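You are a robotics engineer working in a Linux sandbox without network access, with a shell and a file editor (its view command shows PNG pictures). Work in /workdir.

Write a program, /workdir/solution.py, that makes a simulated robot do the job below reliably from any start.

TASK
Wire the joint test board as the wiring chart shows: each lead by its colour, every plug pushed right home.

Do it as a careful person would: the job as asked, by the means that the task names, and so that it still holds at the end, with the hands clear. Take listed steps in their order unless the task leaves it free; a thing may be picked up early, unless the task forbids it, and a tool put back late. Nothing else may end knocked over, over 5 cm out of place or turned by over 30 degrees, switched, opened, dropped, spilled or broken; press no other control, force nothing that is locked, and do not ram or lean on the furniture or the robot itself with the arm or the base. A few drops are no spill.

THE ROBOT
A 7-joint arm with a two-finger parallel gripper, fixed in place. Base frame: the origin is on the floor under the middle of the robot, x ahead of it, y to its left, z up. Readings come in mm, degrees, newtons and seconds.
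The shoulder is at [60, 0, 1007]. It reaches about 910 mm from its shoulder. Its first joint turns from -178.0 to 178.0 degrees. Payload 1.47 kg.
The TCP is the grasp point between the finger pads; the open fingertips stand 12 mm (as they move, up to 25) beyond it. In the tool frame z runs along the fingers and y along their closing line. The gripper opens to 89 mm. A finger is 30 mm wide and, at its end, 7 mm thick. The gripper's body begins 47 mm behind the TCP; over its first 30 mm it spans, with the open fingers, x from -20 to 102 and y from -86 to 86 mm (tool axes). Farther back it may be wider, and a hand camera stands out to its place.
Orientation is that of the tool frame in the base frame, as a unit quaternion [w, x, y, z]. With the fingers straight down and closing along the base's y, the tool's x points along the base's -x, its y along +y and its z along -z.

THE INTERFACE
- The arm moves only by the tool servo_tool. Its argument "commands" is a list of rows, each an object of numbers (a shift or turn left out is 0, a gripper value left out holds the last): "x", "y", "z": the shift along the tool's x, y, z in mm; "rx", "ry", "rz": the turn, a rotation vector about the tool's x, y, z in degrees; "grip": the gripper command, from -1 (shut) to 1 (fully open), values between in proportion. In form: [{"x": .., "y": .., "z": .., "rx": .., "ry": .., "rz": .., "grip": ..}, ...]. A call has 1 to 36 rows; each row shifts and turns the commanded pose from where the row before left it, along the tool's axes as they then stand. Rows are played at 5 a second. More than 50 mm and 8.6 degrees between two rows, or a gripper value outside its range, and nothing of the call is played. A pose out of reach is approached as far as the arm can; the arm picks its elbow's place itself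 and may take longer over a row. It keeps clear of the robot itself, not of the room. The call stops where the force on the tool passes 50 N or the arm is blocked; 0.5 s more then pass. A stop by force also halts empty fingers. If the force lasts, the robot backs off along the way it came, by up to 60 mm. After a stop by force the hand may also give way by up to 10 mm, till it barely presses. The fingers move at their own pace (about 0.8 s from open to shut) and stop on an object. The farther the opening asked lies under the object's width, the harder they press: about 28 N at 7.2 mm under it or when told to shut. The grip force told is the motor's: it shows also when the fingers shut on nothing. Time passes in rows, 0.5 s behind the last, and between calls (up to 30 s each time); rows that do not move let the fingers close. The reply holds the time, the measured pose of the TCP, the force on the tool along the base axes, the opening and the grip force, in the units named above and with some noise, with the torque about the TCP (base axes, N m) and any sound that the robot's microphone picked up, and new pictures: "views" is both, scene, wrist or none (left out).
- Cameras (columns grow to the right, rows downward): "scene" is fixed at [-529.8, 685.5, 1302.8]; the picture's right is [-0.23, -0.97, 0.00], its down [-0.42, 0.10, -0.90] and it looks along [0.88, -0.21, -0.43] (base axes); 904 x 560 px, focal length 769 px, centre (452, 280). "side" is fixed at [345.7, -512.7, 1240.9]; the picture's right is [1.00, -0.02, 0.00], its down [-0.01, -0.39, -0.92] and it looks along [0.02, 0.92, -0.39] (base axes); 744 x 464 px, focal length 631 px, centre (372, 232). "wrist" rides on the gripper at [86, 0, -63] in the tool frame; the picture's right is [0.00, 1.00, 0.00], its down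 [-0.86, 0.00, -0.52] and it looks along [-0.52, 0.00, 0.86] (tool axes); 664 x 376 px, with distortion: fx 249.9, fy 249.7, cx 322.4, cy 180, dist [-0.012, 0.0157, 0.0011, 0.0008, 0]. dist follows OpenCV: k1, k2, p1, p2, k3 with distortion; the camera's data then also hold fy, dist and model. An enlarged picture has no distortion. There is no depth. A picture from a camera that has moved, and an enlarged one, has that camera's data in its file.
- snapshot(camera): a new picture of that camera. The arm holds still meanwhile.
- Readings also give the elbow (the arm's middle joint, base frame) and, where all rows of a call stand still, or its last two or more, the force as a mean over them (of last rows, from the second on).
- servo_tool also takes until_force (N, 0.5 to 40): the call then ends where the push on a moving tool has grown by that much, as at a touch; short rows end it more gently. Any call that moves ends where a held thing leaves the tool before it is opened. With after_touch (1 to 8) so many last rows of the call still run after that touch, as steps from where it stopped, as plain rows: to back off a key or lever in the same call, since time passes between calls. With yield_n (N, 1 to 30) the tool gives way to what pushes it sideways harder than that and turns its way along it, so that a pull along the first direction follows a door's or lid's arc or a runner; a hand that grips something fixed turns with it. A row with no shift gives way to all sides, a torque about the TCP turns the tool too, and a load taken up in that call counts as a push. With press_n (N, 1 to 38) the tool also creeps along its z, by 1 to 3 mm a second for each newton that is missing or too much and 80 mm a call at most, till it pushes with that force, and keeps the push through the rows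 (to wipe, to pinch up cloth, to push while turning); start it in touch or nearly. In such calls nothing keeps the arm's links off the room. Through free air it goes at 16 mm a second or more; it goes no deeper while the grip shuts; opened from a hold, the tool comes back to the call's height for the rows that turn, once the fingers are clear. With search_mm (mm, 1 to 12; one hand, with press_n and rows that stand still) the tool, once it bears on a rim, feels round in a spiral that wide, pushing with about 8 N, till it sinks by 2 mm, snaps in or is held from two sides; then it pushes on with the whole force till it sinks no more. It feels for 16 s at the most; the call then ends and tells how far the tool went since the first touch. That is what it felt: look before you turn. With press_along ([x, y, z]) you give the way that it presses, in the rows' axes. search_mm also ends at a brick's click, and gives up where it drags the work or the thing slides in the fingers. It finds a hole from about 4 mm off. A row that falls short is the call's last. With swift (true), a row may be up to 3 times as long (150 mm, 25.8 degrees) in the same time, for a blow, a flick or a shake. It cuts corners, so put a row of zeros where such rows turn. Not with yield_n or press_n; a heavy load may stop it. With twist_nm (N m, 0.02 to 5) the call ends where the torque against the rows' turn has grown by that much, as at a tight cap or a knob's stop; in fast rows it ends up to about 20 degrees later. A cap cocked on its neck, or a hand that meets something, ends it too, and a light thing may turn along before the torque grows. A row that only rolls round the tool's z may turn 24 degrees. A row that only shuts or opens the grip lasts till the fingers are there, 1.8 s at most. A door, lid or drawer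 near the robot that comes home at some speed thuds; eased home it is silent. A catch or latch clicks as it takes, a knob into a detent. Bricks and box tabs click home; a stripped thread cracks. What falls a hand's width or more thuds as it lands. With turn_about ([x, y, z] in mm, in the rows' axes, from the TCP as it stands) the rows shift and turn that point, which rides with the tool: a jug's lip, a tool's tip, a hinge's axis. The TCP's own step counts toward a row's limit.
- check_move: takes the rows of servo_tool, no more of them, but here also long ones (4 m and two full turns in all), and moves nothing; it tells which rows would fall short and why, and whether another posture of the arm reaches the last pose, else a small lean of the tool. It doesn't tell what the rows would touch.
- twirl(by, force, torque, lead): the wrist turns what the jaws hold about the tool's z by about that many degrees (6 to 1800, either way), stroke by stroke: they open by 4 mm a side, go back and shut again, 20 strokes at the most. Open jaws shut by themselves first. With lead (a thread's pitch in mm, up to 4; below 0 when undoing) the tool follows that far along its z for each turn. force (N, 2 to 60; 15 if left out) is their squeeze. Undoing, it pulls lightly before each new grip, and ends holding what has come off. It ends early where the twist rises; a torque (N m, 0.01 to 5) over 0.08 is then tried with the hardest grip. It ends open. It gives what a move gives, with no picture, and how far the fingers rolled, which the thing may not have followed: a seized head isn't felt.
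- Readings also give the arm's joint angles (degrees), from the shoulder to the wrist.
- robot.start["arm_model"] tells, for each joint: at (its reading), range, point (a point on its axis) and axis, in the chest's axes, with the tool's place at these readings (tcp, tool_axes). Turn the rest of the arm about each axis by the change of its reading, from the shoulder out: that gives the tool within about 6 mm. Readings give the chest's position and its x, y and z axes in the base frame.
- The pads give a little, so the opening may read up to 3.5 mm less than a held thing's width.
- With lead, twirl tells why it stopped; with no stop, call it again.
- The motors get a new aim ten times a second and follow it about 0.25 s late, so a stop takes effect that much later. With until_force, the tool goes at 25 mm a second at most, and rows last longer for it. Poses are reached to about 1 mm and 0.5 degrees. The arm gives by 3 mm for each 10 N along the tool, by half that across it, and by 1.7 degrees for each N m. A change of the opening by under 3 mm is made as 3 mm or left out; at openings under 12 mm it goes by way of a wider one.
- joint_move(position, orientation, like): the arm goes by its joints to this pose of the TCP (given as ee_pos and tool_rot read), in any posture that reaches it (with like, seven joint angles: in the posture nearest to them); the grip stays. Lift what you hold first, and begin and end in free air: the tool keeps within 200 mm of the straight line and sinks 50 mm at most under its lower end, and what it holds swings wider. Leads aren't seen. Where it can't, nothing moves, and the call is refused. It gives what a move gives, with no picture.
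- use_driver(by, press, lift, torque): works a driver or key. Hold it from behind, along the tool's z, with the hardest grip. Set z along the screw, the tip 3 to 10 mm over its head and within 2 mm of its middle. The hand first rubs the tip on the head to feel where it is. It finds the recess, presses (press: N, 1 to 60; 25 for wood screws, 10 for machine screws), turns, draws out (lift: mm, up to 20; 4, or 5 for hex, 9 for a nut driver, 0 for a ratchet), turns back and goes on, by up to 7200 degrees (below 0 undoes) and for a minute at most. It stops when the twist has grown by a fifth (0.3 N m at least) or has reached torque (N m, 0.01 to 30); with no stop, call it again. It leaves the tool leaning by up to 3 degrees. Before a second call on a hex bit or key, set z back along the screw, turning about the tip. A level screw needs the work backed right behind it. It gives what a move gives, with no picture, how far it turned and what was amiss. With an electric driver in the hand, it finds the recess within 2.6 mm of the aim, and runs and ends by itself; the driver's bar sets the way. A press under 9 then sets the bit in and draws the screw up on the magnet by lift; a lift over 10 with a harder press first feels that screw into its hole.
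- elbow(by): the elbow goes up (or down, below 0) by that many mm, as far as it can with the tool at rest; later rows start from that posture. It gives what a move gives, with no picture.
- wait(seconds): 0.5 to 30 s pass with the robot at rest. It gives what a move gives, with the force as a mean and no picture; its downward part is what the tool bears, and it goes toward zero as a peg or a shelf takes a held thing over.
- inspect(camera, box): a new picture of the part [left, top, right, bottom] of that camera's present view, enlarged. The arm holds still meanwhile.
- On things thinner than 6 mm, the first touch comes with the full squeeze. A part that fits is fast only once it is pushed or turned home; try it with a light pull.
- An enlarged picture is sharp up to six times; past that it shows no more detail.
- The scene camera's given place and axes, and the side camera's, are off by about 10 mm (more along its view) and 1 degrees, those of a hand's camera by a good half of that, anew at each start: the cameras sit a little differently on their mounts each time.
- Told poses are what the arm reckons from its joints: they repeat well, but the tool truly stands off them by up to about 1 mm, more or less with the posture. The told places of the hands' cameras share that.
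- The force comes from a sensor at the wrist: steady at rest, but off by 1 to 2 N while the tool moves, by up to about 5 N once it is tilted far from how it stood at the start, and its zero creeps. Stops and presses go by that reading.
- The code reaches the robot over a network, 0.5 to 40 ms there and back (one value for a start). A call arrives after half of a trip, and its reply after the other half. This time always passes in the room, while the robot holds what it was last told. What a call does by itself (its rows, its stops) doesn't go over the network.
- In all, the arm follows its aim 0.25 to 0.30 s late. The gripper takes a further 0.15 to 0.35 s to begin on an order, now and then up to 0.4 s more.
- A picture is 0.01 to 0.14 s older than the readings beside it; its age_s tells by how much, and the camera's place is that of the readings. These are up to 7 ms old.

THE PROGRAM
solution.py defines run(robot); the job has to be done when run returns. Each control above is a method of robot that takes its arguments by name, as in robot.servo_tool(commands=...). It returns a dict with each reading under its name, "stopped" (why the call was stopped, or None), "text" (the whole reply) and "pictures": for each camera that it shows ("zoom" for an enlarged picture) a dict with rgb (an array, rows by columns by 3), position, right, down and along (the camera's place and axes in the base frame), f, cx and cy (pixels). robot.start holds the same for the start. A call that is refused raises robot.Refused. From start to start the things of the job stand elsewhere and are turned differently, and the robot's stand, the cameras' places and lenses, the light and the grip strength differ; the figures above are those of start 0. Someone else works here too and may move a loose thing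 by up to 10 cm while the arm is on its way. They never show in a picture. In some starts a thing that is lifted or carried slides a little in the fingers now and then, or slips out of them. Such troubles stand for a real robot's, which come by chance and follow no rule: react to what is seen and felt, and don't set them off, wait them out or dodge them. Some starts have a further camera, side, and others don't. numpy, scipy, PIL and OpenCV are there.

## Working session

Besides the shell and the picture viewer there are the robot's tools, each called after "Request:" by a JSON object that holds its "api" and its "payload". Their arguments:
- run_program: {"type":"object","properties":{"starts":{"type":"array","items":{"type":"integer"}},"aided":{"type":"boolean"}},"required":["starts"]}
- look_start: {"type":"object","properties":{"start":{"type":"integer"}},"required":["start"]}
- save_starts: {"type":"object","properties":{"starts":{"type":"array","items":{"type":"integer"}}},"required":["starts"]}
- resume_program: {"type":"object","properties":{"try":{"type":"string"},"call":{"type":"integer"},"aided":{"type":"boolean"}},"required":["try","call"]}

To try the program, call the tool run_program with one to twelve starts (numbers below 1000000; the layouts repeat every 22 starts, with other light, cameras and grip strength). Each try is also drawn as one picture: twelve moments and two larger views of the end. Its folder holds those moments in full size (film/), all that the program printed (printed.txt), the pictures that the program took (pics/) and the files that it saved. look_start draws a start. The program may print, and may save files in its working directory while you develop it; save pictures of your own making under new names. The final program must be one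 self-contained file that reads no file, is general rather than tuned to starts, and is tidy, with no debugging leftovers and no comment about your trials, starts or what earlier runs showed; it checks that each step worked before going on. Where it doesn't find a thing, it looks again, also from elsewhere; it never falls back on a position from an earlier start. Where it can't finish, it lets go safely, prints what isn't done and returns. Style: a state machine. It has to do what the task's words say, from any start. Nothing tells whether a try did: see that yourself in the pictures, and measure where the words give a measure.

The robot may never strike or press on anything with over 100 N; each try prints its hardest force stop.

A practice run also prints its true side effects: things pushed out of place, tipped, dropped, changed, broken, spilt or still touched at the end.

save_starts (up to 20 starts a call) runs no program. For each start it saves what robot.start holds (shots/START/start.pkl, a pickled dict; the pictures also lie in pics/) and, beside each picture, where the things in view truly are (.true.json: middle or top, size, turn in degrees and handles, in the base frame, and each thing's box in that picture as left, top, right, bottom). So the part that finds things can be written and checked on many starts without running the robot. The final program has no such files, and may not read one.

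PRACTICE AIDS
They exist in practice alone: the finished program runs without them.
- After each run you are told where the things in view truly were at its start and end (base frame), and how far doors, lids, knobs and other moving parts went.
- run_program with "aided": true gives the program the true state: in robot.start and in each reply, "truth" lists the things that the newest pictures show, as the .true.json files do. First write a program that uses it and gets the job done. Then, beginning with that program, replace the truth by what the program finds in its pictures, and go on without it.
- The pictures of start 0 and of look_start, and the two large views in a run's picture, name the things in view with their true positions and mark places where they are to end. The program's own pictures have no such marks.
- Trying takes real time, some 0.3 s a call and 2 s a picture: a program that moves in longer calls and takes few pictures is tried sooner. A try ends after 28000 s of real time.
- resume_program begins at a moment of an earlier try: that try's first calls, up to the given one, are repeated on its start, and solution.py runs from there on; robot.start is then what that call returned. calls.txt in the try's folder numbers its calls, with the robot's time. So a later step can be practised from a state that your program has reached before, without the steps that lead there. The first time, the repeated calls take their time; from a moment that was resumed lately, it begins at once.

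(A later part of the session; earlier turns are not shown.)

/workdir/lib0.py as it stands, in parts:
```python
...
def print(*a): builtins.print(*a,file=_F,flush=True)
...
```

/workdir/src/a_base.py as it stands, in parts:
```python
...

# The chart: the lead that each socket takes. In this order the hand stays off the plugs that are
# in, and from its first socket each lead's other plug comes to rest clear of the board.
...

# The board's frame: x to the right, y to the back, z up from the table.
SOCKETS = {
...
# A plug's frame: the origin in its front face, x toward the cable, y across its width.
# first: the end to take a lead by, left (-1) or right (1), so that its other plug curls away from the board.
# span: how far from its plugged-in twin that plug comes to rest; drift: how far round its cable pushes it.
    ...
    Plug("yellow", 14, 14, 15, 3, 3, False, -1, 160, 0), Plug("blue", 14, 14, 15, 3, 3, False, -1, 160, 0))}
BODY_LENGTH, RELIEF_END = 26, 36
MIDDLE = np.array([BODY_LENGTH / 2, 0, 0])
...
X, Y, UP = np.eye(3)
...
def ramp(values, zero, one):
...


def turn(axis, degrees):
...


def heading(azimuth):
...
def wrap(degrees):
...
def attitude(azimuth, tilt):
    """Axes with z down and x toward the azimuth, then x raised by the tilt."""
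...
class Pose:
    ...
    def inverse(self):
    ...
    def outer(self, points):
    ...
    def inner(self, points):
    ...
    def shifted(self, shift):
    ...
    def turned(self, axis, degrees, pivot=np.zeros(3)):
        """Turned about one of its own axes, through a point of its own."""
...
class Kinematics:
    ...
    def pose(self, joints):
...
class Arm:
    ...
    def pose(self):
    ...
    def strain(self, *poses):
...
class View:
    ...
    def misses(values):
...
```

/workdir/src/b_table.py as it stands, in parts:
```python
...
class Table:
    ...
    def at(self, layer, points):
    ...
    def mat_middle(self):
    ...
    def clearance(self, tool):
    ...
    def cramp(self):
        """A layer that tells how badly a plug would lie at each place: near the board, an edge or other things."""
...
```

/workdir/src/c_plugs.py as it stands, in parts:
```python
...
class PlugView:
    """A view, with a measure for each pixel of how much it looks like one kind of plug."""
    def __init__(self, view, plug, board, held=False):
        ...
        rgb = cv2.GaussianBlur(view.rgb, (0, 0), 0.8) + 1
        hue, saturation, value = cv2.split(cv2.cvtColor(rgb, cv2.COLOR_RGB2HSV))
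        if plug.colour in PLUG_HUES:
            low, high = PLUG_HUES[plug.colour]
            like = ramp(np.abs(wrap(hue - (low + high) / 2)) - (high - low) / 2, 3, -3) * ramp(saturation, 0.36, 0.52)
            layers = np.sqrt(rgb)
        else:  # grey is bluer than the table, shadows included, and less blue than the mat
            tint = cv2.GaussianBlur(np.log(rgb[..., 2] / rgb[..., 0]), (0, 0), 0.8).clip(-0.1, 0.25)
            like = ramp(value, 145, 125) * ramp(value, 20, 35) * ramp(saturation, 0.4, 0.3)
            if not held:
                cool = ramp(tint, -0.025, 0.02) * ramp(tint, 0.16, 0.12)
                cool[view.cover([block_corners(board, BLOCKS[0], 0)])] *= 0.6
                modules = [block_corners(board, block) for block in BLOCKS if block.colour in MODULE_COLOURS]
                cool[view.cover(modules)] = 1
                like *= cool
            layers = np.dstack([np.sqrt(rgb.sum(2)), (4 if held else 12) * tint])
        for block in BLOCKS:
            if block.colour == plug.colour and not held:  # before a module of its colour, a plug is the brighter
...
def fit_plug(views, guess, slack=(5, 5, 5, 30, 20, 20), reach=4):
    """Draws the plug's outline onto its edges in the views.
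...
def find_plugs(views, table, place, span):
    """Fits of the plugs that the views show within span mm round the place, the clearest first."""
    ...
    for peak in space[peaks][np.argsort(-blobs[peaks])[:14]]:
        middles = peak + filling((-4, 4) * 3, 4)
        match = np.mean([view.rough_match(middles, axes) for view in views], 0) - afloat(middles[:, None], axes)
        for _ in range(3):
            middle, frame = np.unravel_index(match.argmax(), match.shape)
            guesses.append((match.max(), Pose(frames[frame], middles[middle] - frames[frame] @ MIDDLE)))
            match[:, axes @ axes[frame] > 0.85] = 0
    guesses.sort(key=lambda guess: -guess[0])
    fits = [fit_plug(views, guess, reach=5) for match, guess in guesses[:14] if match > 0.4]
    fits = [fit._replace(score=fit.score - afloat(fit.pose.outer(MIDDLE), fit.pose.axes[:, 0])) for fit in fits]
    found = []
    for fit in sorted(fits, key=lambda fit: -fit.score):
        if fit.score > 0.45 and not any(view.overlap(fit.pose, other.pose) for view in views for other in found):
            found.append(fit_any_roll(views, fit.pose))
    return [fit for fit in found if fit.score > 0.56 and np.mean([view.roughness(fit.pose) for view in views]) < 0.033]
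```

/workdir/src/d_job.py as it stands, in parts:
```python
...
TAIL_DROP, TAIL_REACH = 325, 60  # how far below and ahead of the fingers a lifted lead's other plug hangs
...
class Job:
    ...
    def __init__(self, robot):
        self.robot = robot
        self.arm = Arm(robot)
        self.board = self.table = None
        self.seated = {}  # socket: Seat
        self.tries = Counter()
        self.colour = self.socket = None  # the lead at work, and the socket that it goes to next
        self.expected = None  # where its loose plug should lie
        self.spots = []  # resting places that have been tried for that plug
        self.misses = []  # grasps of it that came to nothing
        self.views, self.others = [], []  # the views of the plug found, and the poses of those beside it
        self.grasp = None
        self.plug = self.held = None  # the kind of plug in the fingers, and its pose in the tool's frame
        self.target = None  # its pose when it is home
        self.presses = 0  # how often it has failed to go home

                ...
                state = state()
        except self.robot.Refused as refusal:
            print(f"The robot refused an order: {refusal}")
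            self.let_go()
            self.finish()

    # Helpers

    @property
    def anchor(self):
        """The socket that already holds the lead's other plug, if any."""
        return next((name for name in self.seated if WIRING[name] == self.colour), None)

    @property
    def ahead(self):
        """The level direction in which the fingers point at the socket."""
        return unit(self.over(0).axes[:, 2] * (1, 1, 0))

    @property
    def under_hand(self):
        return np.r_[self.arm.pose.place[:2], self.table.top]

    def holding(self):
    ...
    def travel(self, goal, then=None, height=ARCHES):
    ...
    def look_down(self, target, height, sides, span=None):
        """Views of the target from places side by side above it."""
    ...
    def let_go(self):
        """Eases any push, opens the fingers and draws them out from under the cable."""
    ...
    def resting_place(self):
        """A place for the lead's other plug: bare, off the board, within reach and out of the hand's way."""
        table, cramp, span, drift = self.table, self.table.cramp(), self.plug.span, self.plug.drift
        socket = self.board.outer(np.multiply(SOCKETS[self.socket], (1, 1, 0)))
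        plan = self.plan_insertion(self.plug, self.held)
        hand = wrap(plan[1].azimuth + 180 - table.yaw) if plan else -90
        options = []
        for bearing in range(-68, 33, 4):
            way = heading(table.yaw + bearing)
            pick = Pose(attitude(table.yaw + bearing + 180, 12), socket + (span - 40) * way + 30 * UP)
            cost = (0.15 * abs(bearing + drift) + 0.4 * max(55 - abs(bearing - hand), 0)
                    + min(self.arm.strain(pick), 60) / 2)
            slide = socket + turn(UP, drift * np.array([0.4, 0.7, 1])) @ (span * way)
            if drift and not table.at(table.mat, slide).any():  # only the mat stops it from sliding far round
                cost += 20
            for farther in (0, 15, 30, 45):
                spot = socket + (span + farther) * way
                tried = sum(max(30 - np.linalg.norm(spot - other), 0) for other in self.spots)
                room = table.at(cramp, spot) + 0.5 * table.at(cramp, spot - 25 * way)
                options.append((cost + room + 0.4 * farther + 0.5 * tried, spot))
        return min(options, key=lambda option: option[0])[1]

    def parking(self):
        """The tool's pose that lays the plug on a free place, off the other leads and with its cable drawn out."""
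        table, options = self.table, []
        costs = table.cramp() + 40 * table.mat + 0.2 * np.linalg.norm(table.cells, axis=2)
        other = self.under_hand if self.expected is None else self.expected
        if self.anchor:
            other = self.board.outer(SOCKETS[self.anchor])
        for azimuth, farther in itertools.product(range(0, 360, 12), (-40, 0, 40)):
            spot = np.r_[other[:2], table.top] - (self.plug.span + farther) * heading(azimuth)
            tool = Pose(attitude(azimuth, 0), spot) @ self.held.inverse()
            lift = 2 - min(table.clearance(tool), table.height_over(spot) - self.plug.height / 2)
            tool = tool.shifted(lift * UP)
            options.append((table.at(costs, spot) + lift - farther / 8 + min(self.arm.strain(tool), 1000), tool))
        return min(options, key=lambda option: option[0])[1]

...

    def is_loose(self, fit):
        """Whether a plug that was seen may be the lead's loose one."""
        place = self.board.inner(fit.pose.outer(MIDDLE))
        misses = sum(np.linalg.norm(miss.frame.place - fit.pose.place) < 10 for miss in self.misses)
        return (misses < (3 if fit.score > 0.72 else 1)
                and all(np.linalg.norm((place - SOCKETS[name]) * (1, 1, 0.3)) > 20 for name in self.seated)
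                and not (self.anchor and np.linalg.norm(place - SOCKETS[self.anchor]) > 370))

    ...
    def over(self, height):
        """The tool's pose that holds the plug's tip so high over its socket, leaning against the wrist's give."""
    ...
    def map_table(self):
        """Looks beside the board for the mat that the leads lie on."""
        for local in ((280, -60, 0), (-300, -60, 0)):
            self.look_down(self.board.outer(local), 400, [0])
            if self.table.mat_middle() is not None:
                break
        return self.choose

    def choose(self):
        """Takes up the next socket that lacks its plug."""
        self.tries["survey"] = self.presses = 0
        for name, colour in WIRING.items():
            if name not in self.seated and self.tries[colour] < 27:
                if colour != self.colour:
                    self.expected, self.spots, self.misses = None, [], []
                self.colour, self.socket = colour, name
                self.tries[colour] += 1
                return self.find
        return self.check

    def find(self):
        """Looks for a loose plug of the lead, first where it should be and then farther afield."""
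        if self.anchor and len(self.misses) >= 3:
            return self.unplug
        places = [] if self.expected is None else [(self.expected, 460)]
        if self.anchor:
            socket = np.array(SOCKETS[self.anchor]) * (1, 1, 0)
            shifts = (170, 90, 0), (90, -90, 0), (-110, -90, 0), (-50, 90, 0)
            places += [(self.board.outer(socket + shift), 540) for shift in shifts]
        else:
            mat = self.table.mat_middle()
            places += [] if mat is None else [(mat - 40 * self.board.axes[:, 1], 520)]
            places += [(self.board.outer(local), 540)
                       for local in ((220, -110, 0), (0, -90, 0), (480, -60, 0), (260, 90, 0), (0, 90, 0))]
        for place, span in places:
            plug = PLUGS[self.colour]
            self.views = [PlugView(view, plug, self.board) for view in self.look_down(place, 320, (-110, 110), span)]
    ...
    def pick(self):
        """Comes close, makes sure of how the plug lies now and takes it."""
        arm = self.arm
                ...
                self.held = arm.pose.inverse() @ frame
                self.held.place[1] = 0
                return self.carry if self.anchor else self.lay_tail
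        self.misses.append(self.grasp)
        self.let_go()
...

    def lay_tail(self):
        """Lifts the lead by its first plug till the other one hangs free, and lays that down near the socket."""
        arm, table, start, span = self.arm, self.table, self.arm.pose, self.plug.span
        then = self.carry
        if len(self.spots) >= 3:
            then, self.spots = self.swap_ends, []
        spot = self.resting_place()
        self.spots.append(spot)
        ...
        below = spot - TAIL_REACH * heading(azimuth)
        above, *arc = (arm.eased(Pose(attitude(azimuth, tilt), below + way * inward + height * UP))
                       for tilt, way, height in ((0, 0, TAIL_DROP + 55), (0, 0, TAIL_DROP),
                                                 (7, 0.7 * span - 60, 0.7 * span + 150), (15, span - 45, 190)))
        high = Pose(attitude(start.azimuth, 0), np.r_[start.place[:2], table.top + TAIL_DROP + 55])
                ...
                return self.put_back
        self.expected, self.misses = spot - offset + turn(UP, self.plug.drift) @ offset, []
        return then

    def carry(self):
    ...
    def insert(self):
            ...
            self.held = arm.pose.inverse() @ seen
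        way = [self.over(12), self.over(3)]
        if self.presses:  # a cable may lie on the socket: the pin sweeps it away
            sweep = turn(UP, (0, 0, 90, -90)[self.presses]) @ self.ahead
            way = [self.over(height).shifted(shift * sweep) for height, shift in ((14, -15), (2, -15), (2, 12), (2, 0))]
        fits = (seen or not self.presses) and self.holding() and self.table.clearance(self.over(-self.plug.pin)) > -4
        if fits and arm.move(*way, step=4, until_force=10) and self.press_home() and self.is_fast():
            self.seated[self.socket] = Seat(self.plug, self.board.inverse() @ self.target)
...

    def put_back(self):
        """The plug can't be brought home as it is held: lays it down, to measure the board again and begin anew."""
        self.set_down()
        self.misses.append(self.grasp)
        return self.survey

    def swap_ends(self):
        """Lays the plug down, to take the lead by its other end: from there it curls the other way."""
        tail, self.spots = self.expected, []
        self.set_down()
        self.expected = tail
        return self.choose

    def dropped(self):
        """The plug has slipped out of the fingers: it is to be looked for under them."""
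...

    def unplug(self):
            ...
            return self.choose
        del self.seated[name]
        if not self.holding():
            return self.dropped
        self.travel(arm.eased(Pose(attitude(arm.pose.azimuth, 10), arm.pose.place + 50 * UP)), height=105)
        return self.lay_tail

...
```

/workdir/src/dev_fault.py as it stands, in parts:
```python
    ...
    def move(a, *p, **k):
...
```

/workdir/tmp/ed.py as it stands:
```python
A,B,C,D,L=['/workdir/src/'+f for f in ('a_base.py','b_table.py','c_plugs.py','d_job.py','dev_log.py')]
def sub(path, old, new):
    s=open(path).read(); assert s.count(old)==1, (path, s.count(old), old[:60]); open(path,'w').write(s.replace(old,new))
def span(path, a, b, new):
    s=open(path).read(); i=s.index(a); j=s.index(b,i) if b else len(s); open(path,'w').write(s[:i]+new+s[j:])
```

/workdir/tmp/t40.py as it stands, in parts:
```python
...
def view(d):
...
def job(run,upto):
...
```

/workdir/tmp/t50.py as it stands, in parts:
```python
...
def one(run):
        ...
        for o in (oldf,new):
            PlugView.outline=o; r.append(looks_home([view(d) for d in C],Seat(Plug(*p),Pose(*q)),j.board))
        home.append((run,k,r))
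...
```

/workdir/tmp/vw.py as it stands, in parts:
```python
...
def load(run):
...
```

View /workdir/tmp/m1.png

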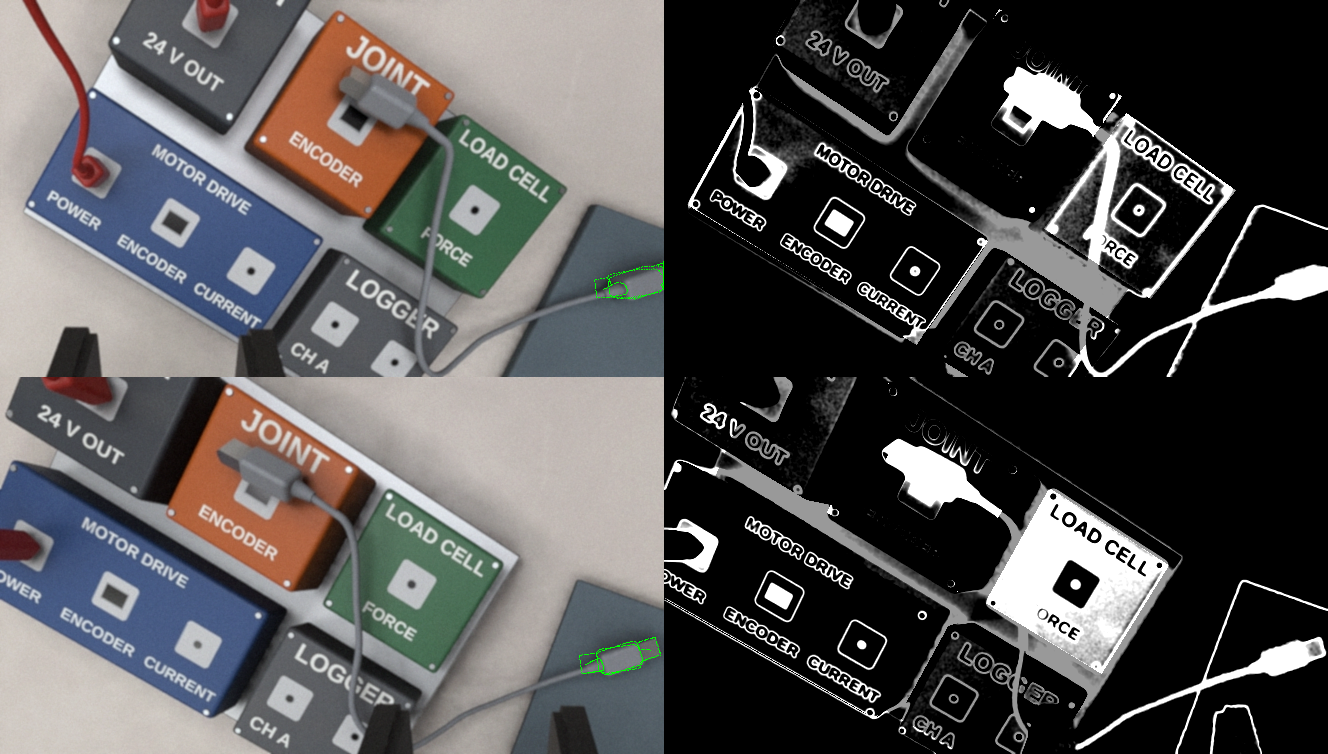

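```bash
cd /workdir/tmp; python3 - <<'E'
from ed import *
sub(C,'''            like = ramp(value, 145, 125) * ramp(value, 20, 35) * ramp(saturation, 0.4, 0.3)
''','''            green = rgb[..., 1] / (rgb[..., 0] + rgb[..., 2])
            like = ramp(value, 145, 125) * ramp(value, 20, 35) * ramp(saturation, 0.4, 0.3) * ramp(green, 0.59, 0.55)
''')
sub(C,'''    fits = [fit_plug(views, guess, reach=5) for match, guess in guesses[:14] if match > 0.4]
''','''    fits = [fit_plug(views, guess.shifted(along * guess.axes[:, 0]), reach=5)
            for match, guess in guesses[:14] if match > 0.4 for along in (0, -7, 7)]
''')

# ways
span(A,'''# The chart: the lead''','''# The board's frame''','''# The chart: the lead that each socket takes. In this order the hand stays off the plugs that are in.
WIRING = {
    "POWER": "red", "24 V OUT": "red", "JOINT ENCODER": "grey", "DRIVE ENCODER": "grey",
    "CH A": "yellow", "CURRENT": "yellow", "CH B": "blue", "FORCE": "blue",
}

# A way to wire a lead: the socket to begin with, and where the other plug then comes to rest: to the right (0) or
# left (180), so far from that socket, and pushed so far round by its cable. Each lead has a curl of its own; the
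# first way suits it as it is taken from the mat, the second where it has been turned over since.
Way = namedtuple("Way", "socket side span drift")
WAYS = {
    "red": (Way("POWER", 0, 160, 0), Way("POWER", 180, 180, 0)),
    "grey": (Way("JOINT ENCODER", 0, 220, 28), Way("DRIVE ENCODER", 0, 160, 0)),
    "yellow": (Way("CH A", 0, 160, 0), Way("CH A", 0, 220, 28)),
    "blue": (Way("CH B", 0, 160, 0), Way("CH B", 0, 220, 28)),
}

''')
span(A,'''# first: the end to take''','''BODY_LENGTH, RELIEF_END''','''# first: the end to take its lead by on the mat, the left (-1) or the right (1).
Plug = namedtuple("Plug", "colour width height pin pin_width pin_height keyed first")
PLUGS = {plug.colour: plug for plug in (
    Plug("red", 14, 14, 10, 5, 5, False, -1), Plug("grey", 16, 14, 14, 12, 7.6, True, 1),
    Plug("yellow", 14, 14, 15, 3, 3, False, -1), Plug("blue", 14, 14, 15, 3, 3, False, -1))}
''')
span(D,'''    def parking(self):''','''    def is_loose(self, fit):''','')
span(D,'''    def put_back(self):''','''    def dropped(self):''','''    def put_back(self):
        """Takes the plug back to where it was picked up and lays it down, to begin anew."""
        arm, place = self.arm, self.grasp.tool if self.anchor else self.sources.get(self.colour, self.grasp.tool)
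        self.travel(place.shifted(60 * UP), place, 105)
        arm.move(arm.pose.shifted(-max(self.table.clearance(arm.pose) - 1, 0) * UP), step=4, until_force=4)
        self.expected = self.under_hand
        self.misses.append(self.grasp)
        self.let_go()
        return self.survey

''')
sub(D,'''        then = self.carry
        if len(self.spots) >= 3:
            then, self.spots = self.swap_ends, []
''','')
sub(D,"        return then\n","        return self.carry\n")
sub(D,'''        self.expected = None  # where''','''        self.sources = {}  # colour: the tool's pose where that lead was first taken
        self.expected = None  # where''')
sub(D,'''                self.held.place[1] = 0
''','''                self.held.place[1] = 0
                self.sources.setdefault(self.colour, arm.pose)
''')
sub(D,'''    @property
    def ahead(self):''','''    @property
    def way(self):
        """The Way for the lead at work: each is given two goes in turn."""
        return WAYS[self.colour][self.tries["unplug", self.colour] // 2 % 2]

    @property
    def ahead(self):''')
sub(D,'''        table, cramp, span, drift = self.table, self.table.cramp(), self.plug.span, self.plug.drift
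''','''        table, cramp, (_, side, span, drift) = self.table, self.table.cramp(), self.way
''')
span(D,'''        for bearing in range(-68, 33, 4):''','''        return min(options, key=lambda option: option[0])[1]

    def is_loose''','''        for bearing in range(side - 68, side + 33, 4):
            outward = heading(table.yaw + bearing)
            pick = Pose(attitude(table.yaw + bearing + 180, 12), socket + (span - 40) * outward + 30 * UP)
            cost = (0.15 * abs(bearing + drift - side) + 0.4 * max(55 - abs(wrap(bearing - hand)), 0)
                    + min(self.arm.strain(pick), 60) / 2)
            slide = socket + turn(UP, drift * np.array([0.4, 0.7, 1])) @ (span * outward)
            if drift and not table.at(table.mat, slide).any():  # only the mat stops it from sliding far round
                cost += 20
            for farther in (0, 15, 30, 45):
                spot = socket + (span + farther) * outward
                tried = sum(max(30 - np.linalg.norm(spot - other), 0) for other in self.spots[-3:])
                room = table.at(cramp, spot) + 0.5 * table.at(cramp, spot - 25 * outward)
                options.append((cost + room + 0.4 * farther + 0.5 * tried, spot))
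''')
sub(D,'''                self.colour, self.socket = colour, name
                self.tries[colour] += 1
''','''                self.colour = colour
                self.socket = name if self.anchor else self.way.socket
                self.tries[colour] += 1
''')
sub(D,"self.arm.pose, self.plug.span\n","self.arm.pose, self.way.span\n")
sub(D,"turn(UP, self.plug.drift) @ offset","turn(UP, self.way.drift) @ offset")
sub(D,"below + way * inward + height * UP","below + distance * inward + height * UP")
sub(D,'''for tilt, way, height in ((0, 0, TAIL_DROP + 55), (0, 0, TAIL_DROP),
                                                 (7, 0.7 * span - 60, 0.7 * span + 150), (15, span - 45, 190)))''','''for tilt, distance, height in ((0, 0, TAIL_DROP + 55), (0, 0, TAIL_DROP),
                                                      (7, 0.7 * span - 60, 0.7 * span + 150), (15, span - 45, 190)))''')
sub(D,'''        way = [self.over(12), self.over(3)]''','''        path = [self.over(12), self.over(3)]''')
sub(D,'''            way = [self.over(height).shifted(shift * sweep) for height, shift in ((14, -15), (2, -15), (2, 12), (2, 0))]''','''            path = [self.over(height).shifted(by * sweep) for height, by in ((14, -15), (2, -15), (2, 12), (2, 0))]''')
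sub(D,"arm.move(*way, step=4","arm.move(*path, step=4")
sub(D,'''        del self.seated[name]
        if not self.holding():
''','''        del self.seated[name]
        self.tries["unplug", self.colour] += 1
        self.socket = self.way.socket
        if not self.holding():
''')
sub(D,'''            shifts = (170, 90, 0), (90, -90, 0), (-110, -90, 0), (-50, 90, 0)
''','''            shifts = (170, 90, 0), (90, -90, 0), (-110, -90, 0), (-110, 90, 0)
''')
sub(D,'''        for local in ((280, -60, 0), (-300, -60, 0)):
            self.look_down(self.board.outer(local), 400, [0])
            if self.table.mat_middle() is not None:
                break
        return self.choose''','''        for local in ((-260, 0, 0), (280, -60, 0)):
            self.look_down(self.board.outer(local), 400, [0])
        return self.choose''')
sub(D,'"""Looks beside the board for the mat that the leads lie on."""','"""Looks on both sides of the board, for free room and for the mat that the leads lie on."""')
sub(D,"self.tries[colour] < 27","self.tries[colour] < 22")
s=open('t40.py').read().replace("Plug(*p)","Plug(*p[:8])"); open('t40.py','w').write(s)
s=open('t50.py').read().replace("Plug(*p)","Plug(*p[:8])"); open('t50.py','w').write(s)
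E
python3 t51.py 035_start9 30 31 | sort -r | head -8;  python3 sm.py 035_start14 | cut -c1-240 | sed -n 5,14p
```

```text
[(np.float64(0.84), array([231.,  79.,  16.])), (np.float64(0.76), array([ 6., 62., 66.]))]
0.84 [0.81, 0.88] [231.  79.  16.] az-130 lean5 rough [0.012, 0.007]
0.84 [0.81, 0.87] [231.  79.  17.] az-130 lean5 rough [0.011, 0.007]
0.84 [0.81, 0.87] [231.  79.  17.] az-130 lean4 rough [0.011, 0.008]
0.84 [0.81, 0.87] [231.  79.  16.] az-130 lean4 rough [0.011, 0.007]
0.67 [0.68, 0.67] [ 6. 62. 66.] az3 lean-2 rough [0.013, 0.012]
0.63 [0.64, 0.62] [233.  80.  15.] az40 lean-14 rough [0.007, 0.007]
0.59 [0.58, 0.6] [231.  78.  14.] az39 lean-9 rough [0.01, 0.009]
192 gre JOIN F[0.84 [288,-96,17]L-4;0.85 [239,-94,17]L-4] +3 +4 (c20 th24 d-1.5 w16.4) spot[218,19] S:[-0.7 0.1 -0. ] sw0 H0.87/22 SNAP
286 gre DRIV F[0.81 [149,45,20]L42] UNPLUG <pop> spot[211,-11] S:[-0.5 -1. -0. ] sw0 H0.88/28 SNAP
378 gre DRIV F[0.81 [160,21,16]L32;0.57 [122,83,51]L-20] +3 +4 (c19 th28 d0.0 w16.0) S:[ 0.1 0.3 -0. ] sw0 H0.88/24 SNAP
438 yel CHA F[0.97 [334,-98,16]L1;0.97 [382,-100,16]L1] +3 +4 (c15 th20 d-0.0 w14.1) spot[224,-50] S:[-0.1 -0.3 -0. ] sw-30 H0.99/18 SNAP
518 yel CURR F[0.94 [157,-22,15]L32] LOST(None) short
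545 yel CURR F[0.92 [157,-22,14]L30] +3 +1 LOST(None)
577 yel CURR F[0.92 [158,-25,12]L27] LOST(None)
602 yel CURR UNPLUG <pop> spot[221,-83] S:[-0. 0. -0.] sw-15 H0.94/28 SNAP
679 yel CURR F[0.93 [168,-60,14]L30] +3 +4 (c19 th28 d0.0 w14.1) S:[ 0.3 -0.2 -0. ] sw-15 H0.96/23 SNAP
734 blu CHB F[0.97 [522,-106,15]L2;0.96 [569,-109,15]L1] +3 +4 (c24 th11 d0.0 w14.1) spot[270,-50] S:[ 0.2 -0.5 -0. ] sw-15 PUT_BACK SURVEY
```

```bash
cd /workdir; cat src/dev_exp.py src/dev_p.py; grep -n "tpose" -A8 tmp/dv.py | head -24; cat tmp/resume.json; grep -n "^## unplug" -A13 runs/035_start7/dbg.txt | sed -n 31,46p | cut -c1-150; grep -n "^## lay_tail" runs/035_start7/dbg.txt | head -12; sed -n 1,3p runs/035_start7/calls.txt | cut -c1-150
```

```text
# ---- DEV experiment: lays of one lead
VARS = [(-18, 220, None), (0, 205, 90), (-28, 225, None), (8, 200, 90), (-8, 220, 45), (-15, 215, 90), (-8, 200, None), (-8, 240, 90)]
VI = [0]
WIRING = {"JOINT ENCODER": "grey", "DRIVE ENCODER": "grey"}
def _rp(self):
    b, sp, phi = VARS[VI[0]]; self.plug = self.plug._replace(span=sp); self.phi = phi
    return self.board.outer(np.multiply(SOCKETS[self.socket], (1, 1, 0))) + sp * heading(self.table.yaw + b)
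Job.resting_place = _rp
_pick = Job.pick
def pick(self):
    if not self.anchor: return _pick(self)
    return self.unplug
Job.pick = pick
_unplug = Job.unplug
def unplug(self):
    log('RESULT', VARS[VI[0]], _tl()); VI[0] += 1
    return _unplug(self) if VI[0] < len(VARS) else None
Job.unplug = unplug

def run(robot):
    class R:
        Refused = robot.Refused
        def __getattr__(s, n): return getattr(robot, n)
    import pickle
    R.start = pickle.load(open('/workdir/shots/12/start.pkl', 'rb'))
    arm = Arm(R()); arm.reading = robot.start; p0 = arm.pose.place
    def show(tag):
        r = arm.reading
        t = robot.servo_tool(commands=[{}], views='wrist')
        x = min((x for x in t['truth'] if x['name'].endswith('plug')), key=lambda x: np.linalg.norm(x['centre'] - p0))
        print(tag, np.round(r['ee_pos'] - p0, 1), 't%.1f' % np.degrees(np.arcsin(arm.pose.axes[2, 0])), r['wrist_force'], t['wrist_force'][2], r['width'], 'SNAP' * arm.heard('snap'), bool(r['stopped']), x['centre'][2], x.get('tilt'))
    show('at')
    arm.move(arm.pose.shifted(5 * UP), step=0.4, until_force=4); show('relax')
    for f in (4, 6, 8, 10, 13, 16, 20, 25):
        arm.move(arm.pose.shifted(8 * UP), step=0.4, until_force=f); show('pull%d' % f)
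        if not arm.reading['stopped']: break
12:def tpose(t,pin):
13-    R = attitude(t['yaw'] + 90, 90 - t['tilt'])
14-    return Pose(R, np.array(t['centre']) - R[:, 0] * (18 - pin / 2))
15-def draw(pv,pose,colour,W=280,span=60,like=False,text=''):
16-    v=pv.view; c=v.project(pose.outer(MIDDLE+4*X)); s=W/(span*v.scale(pose.place))
17-    M=np.array([[s,0,W/2-s*c[0]],[0,s,W/2-s*c[1]]])
18-    src=np.dstack([pv.like*255]*3) if like else v.rgb*1.3
19-    im=cv2.warpAffine(np.clip(src,0,255).astype(np.uint8),M,(W,W),flags=cv2.INTER_CUBIC)[...,::-1].copy()
20-    P,N=pv.outline(pose)
{"492.2": ["017_start3","lay_tail",150], "422.1": ["017_start18","lay_tail",150], "485.5": ["017_start2","lay_tail",150]}
420:## unplug grey DRIVE ENCODER 712.3
421-   > plan_grasp cost 0 w16 [0, 51, 67] az-151 lean90 roll119 theta 28 depth 6.0
422-    #333 grip 716.0 [331, 46, 230] az95 t20 J [36, 2, -14, 120, 7, 40, -18] F0 w 31.9  []
423-    #334 leg 717.7 [248, 32, 237] az85 t17 J [45, 1, -6, 118, -24, 49, 25] F0 w 31.9  []
424-    #335 leg 719.1 [165, 18, 241] az76 t30 J [53, 1, 2, 121, -48, 53, 58] F0 w 31.9  []
425-    #336 leg 720.7 [82, 4, 237] az76 t49 J [57, -1, 8, 129, -72, 47, 90] F0 w 31.9  []
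426-    #337 leg 722.2 [0, -10, 230] az91 t63 J [57, -2, 9, 133, -106, 31, 127] F0 w 31.9  []
427-    #339 move 728.7 [-1, -10, 107] az90 t62 J [58, 15, 11, 133, -123, 42, 148] F0 w 31.9  []
428-    #340 move 731.3 [0, 35, 83] az90 t62 J [56, 24, 10, 124, -127, 40, 148] F1 w 31.9  []
429-    #341 grip 732.4 [-1, 35, 83] az90 t62 J [56, 24, 10, 124, -127, 40, 148] F0 w 16.0  []
430-    #342 move 738.0 [0, 34, 115] az90 t62 J [55, 19, 10, 125, -123, 38, 144] F0 w 16.0 ['heard: pop'] []
431-    #343 leg 739.8 [0, 33, 136] az77 t50 J [62, 20, 8, 116, -80, 46, 108] F0 w 16.0  []
432-    #344 leg 741.2 [1, 34, 148] az78 t28 J [63, 22, 4, 106, -44, 50, 72] F0 w 16.0  []
433-    #345 leg 742.8 [0, 34, 165] az90 t10 J [59, 20, 0, 102, -6, 49, 32] F0 w 16.0  []
--
469:## unplug grey DRIVE ENCODER 805.7
55:## lay_tail red POWER 68.2
89:## lay_tail red POWER 117.8
184:## lay_tail grey JOINT ENCODER 278.4
222:## lay_tail grey JOINT ENCODER 337.6
293:## lay_tail grey JOINT ENCODER 470.8
341:## lay_tail grey JOINT ENCODER 563.1
382:## lay_tail grey JOINT ENCODER 637.0
434:## lay_tail grey JOINT ENCODER 743.8
483:## lay_tail grey JOINT ENCODER 837.6
531:## lay_tail grey JOINT ENCODER 927.5
578:## lay_tail grey JOINT ENCODER 1006.8
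629:## lay_tail grey JOINT ENCODER 1112.8
1 0.1 s snapshot
2 2.1 s servo_tool
3 4.1 s joint_move
```

```bash
cd /workdir/runs; for r in 035_start3 035_start14 034_start91; do grep -A14 "^## find grey JOINT" $r/dbg.txt | grep "plan_grasp\|find_plugs" | head -4 | cut -c1-170; grep -A12 "^## pick grey JOINT" $r/dbg.txt | grep "plan_grasp" | head -1 | cut -c1-150; echo; done;  grep -A12 "^## pick grey JOINT" 034_start91/dbg.txt | grep "plan_grasp" | cut -c1-150
```

```text
   > find_plugs ['0.85 [287, -45, 16] az83 lean-4 roll-112', '0.85 [240, -39, 16] az83 lean-5 roll-123']
   > plan_grasp cost 38 w14 [287, -45, 16] az83 lean-4 roll-2 theta 28 depth -1.5
   > plan_grasp cost 64 w14 [240, -39, 16] az83 lean-5 roll-3 theta 28 depth -3.0
   > plan_grasp cost 7 w16 [288, -45, 16] az83 lean1 roll-3 theta 28 depth -0.0

   > find_plugs ['0.84 [288, -96, 17] az87 lean-4 roll-113', '0.85 [239, -94, 17] az88 lean-4 roll-124']
   > plan_grasp cost 50 w14 [288, -96, 17] az87 lean-4 roll-3 theta 20 depth -1.5
   > plan_grasp cost 68 w14 [239, -94, 17] az88 lean-4 roll-4 theta 20 depth -1.5
   > plan_grasp cost 24 w16 [239, -94, 15] az87 lean-0 roll4 theta 24 depth -1.5

   > find_plugs ['0.92 [288, -43, 16] az83 lean0 roll-179', '0.84 [241, -37, 19] az85 lean-13 roll-80']
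   > plan_grasp cost 4 w16 [288, -43, 16] az83 lean0 roll1 theta 28 depth 1.5
   > plan_grasp cost 36 w14 [241, -37, 19] az85 lean-13 roll-0 theta 20 depth -1.5
   > find_plugs ['0.94 [288, -38, 21] az95 lean-13 roll-51', '0.89 [205, 20, 10] az-14 lean15 roll176']
   > plan_grasp cost 3 w16 [288, -43, 16] az83 lean0 roll0 theta 28 depth 1.5

   > plan_grasp cost 3 w16 [288, -43, 16] az83 lean0 roll0 theta 28 depth 1.5
   > plan_grasp cost 4 w16 [288, -43, 16] az83 lean0 roll0 theta 28 depth -0.0
   > plan_grasp cost 18 w16 [204, 20, 9] az-13 lean11 roll-2 theta 34 depth -1.5
   > plan_grasp cost 20 w16 [204, 20, 9] az-13 lean11 roll-1 theta 28 depth -3.0
```

```bash
cd /workdir/runs; for r in 020* 021* 023* 034* 035*; do echo -n "${r:0:3}${r:9} "; grep -m1 -A22 "^## find grey JOINT" $r/dbg.txt | grep "plan_grasp\|find_plugs" | head -3 | sed 's/.*find_plugs//; s/.*plan_grasp cost \([0-9]*\).*\[\([0-9]*\),.*/c\1@\2/; s/.*plan_grasp None/None/; s/, -\?[0-9]*, [0-9]*\] az-\?[0-9]* lean//g; s/[][\x27]//g' | tr '\n' ' '; echo; done | cut -c1-110
```

```text
02023  0.89 2731 roll2, 0.83 224-6 roll-122 c4@273 c32@224 
02027  0.92 2561 roll0, 0.83 208-5 roll-126 c5@256 c36@208 
02029  0.92 2361 roll175, 0.88 2840 roll-175 c13@236 c13@284 
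02032  0.87 2421 roll-180, 0.81 193-4 roll-124 c5@242 c42@193 
02038  0.84 2081 roll179, 0.79 164-12 roll-11 c6@208 c12@164 
02041  0.89 3051 roll2, 0.90 2572 roll-17 c6@305 c14@257 
02042  0.92 2592 roll-12, 0.85 307-2 roll-67 c8@259 c24@307 
02047  0.87 2880 roll-178, 0.87 241-13 roll-8 c4@288 c21@241 
02133  0.90 2492 roll2, 0.91 2013 roll-20 c6@249 c20@201 
02139  0.83 246-4 roll-105, 0.84 197-6 roll-114 c29@246 c40@197 
02144  0.84 170-11 roll-11, 0.82 2122 roll178 c10@170 c7@212 
02151  0.93 2840 roll-2, 0.91 2361 roll173 c5@284 c9@236 
02156  0.93 3040 roll-174, 0.83 260-4 roll-119, 0.72 28548 roll-68 c13@304 c54@260 
02160  0.85 2081 roll-71, 0.77 165-13 roll-65 c39@208 c49@165 
02162  0.91 2311 roll-180, 0.90 1832 roll-18 c5@231 c26@183 
02164  0.92 2581 roll-12, 0.91 307-0 roll-174 c15@258 c13@307 
023104  0.88 2082 roll-1, 0.84 163-10 roll-10 c7@208 c11@163 
02368  0.81 209-12 roll-77, 0.82 2573 roll-170 c43@209 c9@257 
02372  0.90 266-0 roll-176, 0.86 217-5 roll-121 c7@266 c55@217 
02375  0.89 2922 roll-178, 0.83 245-3 roll-118 c10@292 c61@245 
02378  0.84 304-4 roll-108, 0.84 260-3 roll-119 c35@304 c46@260 
02379  0.90 2711 roll-5, 0.90 224-4 roll-123 c13@271 c55@224 
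02381  0.84 237-5 roll-114, 0.82 190-5 roll-126 c44@237 None 
02388  0.93 2112 roll178, 0.80 168-10 roll-14 c8@211 c19@168 
034100  0.85 305-1 roll-65, 0.90 261-2 roll178 c38@305 c4@261 
034102  0.92 2881 roll3, 0.82 240-13 roll-7 c18@288 None 
034110  0.86 2122 roll1, 0.82 1692 roll-8 c6@212 c11@169 
034126  0.86 2082 roll-179, 0.82 164-13 roll-81 c6@208 c23@164 
03467  0.89 2731 roll-179, 0.83 224-5 roll-123 c5@273 c55@224 
03470  0.96 281-1 roll-175, 0.90 235-5 roll-114 c13@281 c38@235 
03471  0.92 2083 roll-19, 0.85 2571 roll3 c20@208 c7@257 
03473  0.92 2840 roll-180, 0.87 236-5 roll-116 c4@284 c45@236 
03474  0.93 2492 roll-7, 0.80 201-6 roll-124, 0.59 1999 roll-112 c17@249 None 
03476  0.89 2431 roll-178, 0.80 194-12 roll-10 c6@243 c17@194 
03477  0.88 202-11 roll175, 0.82 2492 roll2 c28@202 c7@249 
03491  0.92 2880 roll-179, 0.84 241-13 roll-80 c4@288 c36@241 
03514  0.84 288-4 roll-113, 0.85 239-4 roll-124 c50@288 c68@239 
0352  0.81 209-11 roll-18, 0.78 2572 roll2 c36@209 c8@257 
0353  0.85 287-4 roll-112, 0.85 240-5 roll-123 c38@287 c64@240 
0355  0.84 2550 roll-73, 0.81 207-2 roll-124 c44@255 c62@207 
0357  0.90 284-0 roll-176, 0.85 236-4 roll-118 c13@284 c46@236 
0359  0.88 292-1 roll-169, 0.86 245-4 roll-115 c7@292 c38@245 
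```

```bash
cd /workdir/tmp; python3 sm.py 034_start100 | sed -n 5,6p | cut -c1-200; cat > t52.py <<'E'
from t40 import *
for run in sys.argv[1:]:
    L=load(run); a=[d['n'] for d in L if d['state']=='find' and d['colour']=='grey'][0]
    j,d=job(run,lambda d:d['n']==a+1); plug=PLUGS['grey']
    vs=[PlugView(view(L[i]),plug,j.board) for i in (a,a+1)]
    for f in find_plugs(vs,j.table,d['target'],d['span']):
        out=[]
        for roll in range(0,180,30):
            g=fit_plug(vs,f.pose.turned(X,roll)); q=j.board.inverse()@g.pose
            out.append((round(np.degrees(np.arctan2(q.axes[2,1],-q.axes[2,2])))%180,g.score,np.degrees(np.arcsin(q.axes[2,0]))))
        print(run[-8:],j.board.inner(f.pose.outer(MIDDLE)),' '.join('r%d:%.2f(L%.0f)'%o for o in sorted(out)))
E
python3 t52.py 035_start3 035_start5 035_start14 034_start100 023_start81 023_start78 034_start74
```

```text
182 gre JOIN F[0.85 [305,47,17]L-1;0.90 [261,27,17]L-2] +3 +4 (c4 th28 d1.5 w16.0) spot[218,19] S:[ 0.8 -1.3 -0. ] sw0 H0.85/27 SNAP
268 gre DRIV F[0.78 [158,37,18]L36] +3 +4 (c37 th28 d-1.5 w16.4) S:[ 0.5 -0.3 -0. ] sw0 H0.83/23 SNAP
5_start3 [288. -43.  16.] r2:0.83(L1) r47:0.78(L-4) r68:0.84(L-4) r110:0.83(L0) r110:0.83(L0) r175:0.83(L2)
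5_start3 [240. -37.  16.] r57:0.85(L-5) r57:0.85(L-4) r103:0.81(L2) r103:0.81(L2) r163:0.83(L3) r173:0.81(L2)
5_start3 [240. -50.  24.] r22:0.59(L4) r37:0.64(L6) r40:0.61(L7) r89:0.53(L4) r120:0.63(L10) r153:0.58(L6)
5_start5 [ 254. -158.   14.] r62:0.84(L-5) r66:0.83(L-4) r107:0.84(L0) r169:0.83(L0) r173:0.83(L1) r179:0.83(L1)
5_start5 [ 206. -150.   15.] r54:0.81(L-2) r56:0.81(L-2) r97:0.79(L2) r100:0.79(L2) r163:0.80(L3) r165:0.80(L3)
_start14 [239. -93.  15.] r56:0.84(L-4) r56:0.84(L-4) r102:0.83(L1) r102:0.83(L1) r163:0.84(L3) r171:0.83(L2)
_start14 [287. -94.  17.] r1:0.83(L1) r49:0.77(L-3) r67:0.84(L-4) r109:0.82(L-0) r109:0.82(L-0) r174:0.83(L1)
start100 [260.  28.  16.] r38:0.78(L-4) r64:0.86(L-4) r107:0.91(L0) r108:0.91(L0) r169:0.92(L2) r178:0.92(L1)
start100 [304.  48.  17.] r0:0.85(L1) r8:0.85(L0) r40:0.76(L-4) r71:0.84(L-4) r115:0.86(L-1) r115:0.86(L-1)
_start81 [237. -89.  16.] r65:0.84(L-5) r65:0.85(L-5) r108:0.84(L1) r108:0.84(L1) r175:0.84(L1) r179:0.84(L1)
_start81 [190. -78.  15.] r54:0.84(L-5) r54:0.84(L-5) r99:0.79(L2) r99:0.79(L2) r163:0.81(L3) r164:0.81(L3)
_start78 [303.  49.  17.] r1:0.83(L0) r4:0.83(L0) r42:0.75(L-4) r72:0.85(L-4) r113:0.85(L-1) r113:0.85(L-1)
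_start78 [259.  29.  17.] r61:0.86(L-3) r61:0.86(L-3) r104:0.83(L1) r105:0.83(L1) r170:0.82(L3) r175:0.83(L2)
_start74 [ 249. -131.   14.] r68:0.86(L-4) r69:0.86(L-4) r106:0.92(L1) r173:0.93(L2) r173:0.93(L2) r177:0.93(L1)
_start74 [ 201. -123.   15.] r56:0.81(L-5) r56:0.81(L-4) r91:0.79(L-13) r91:0.80(L-14) r167:0.79(L-13) r167:0.79(L-13)
_start74 [ 200. -133.   22.] r38:0.49(L10) r68:0.57(L6) r70:0.57(L6) r135:0.50(L19) r135:0.51(L19) r168:0.48(L7)
```

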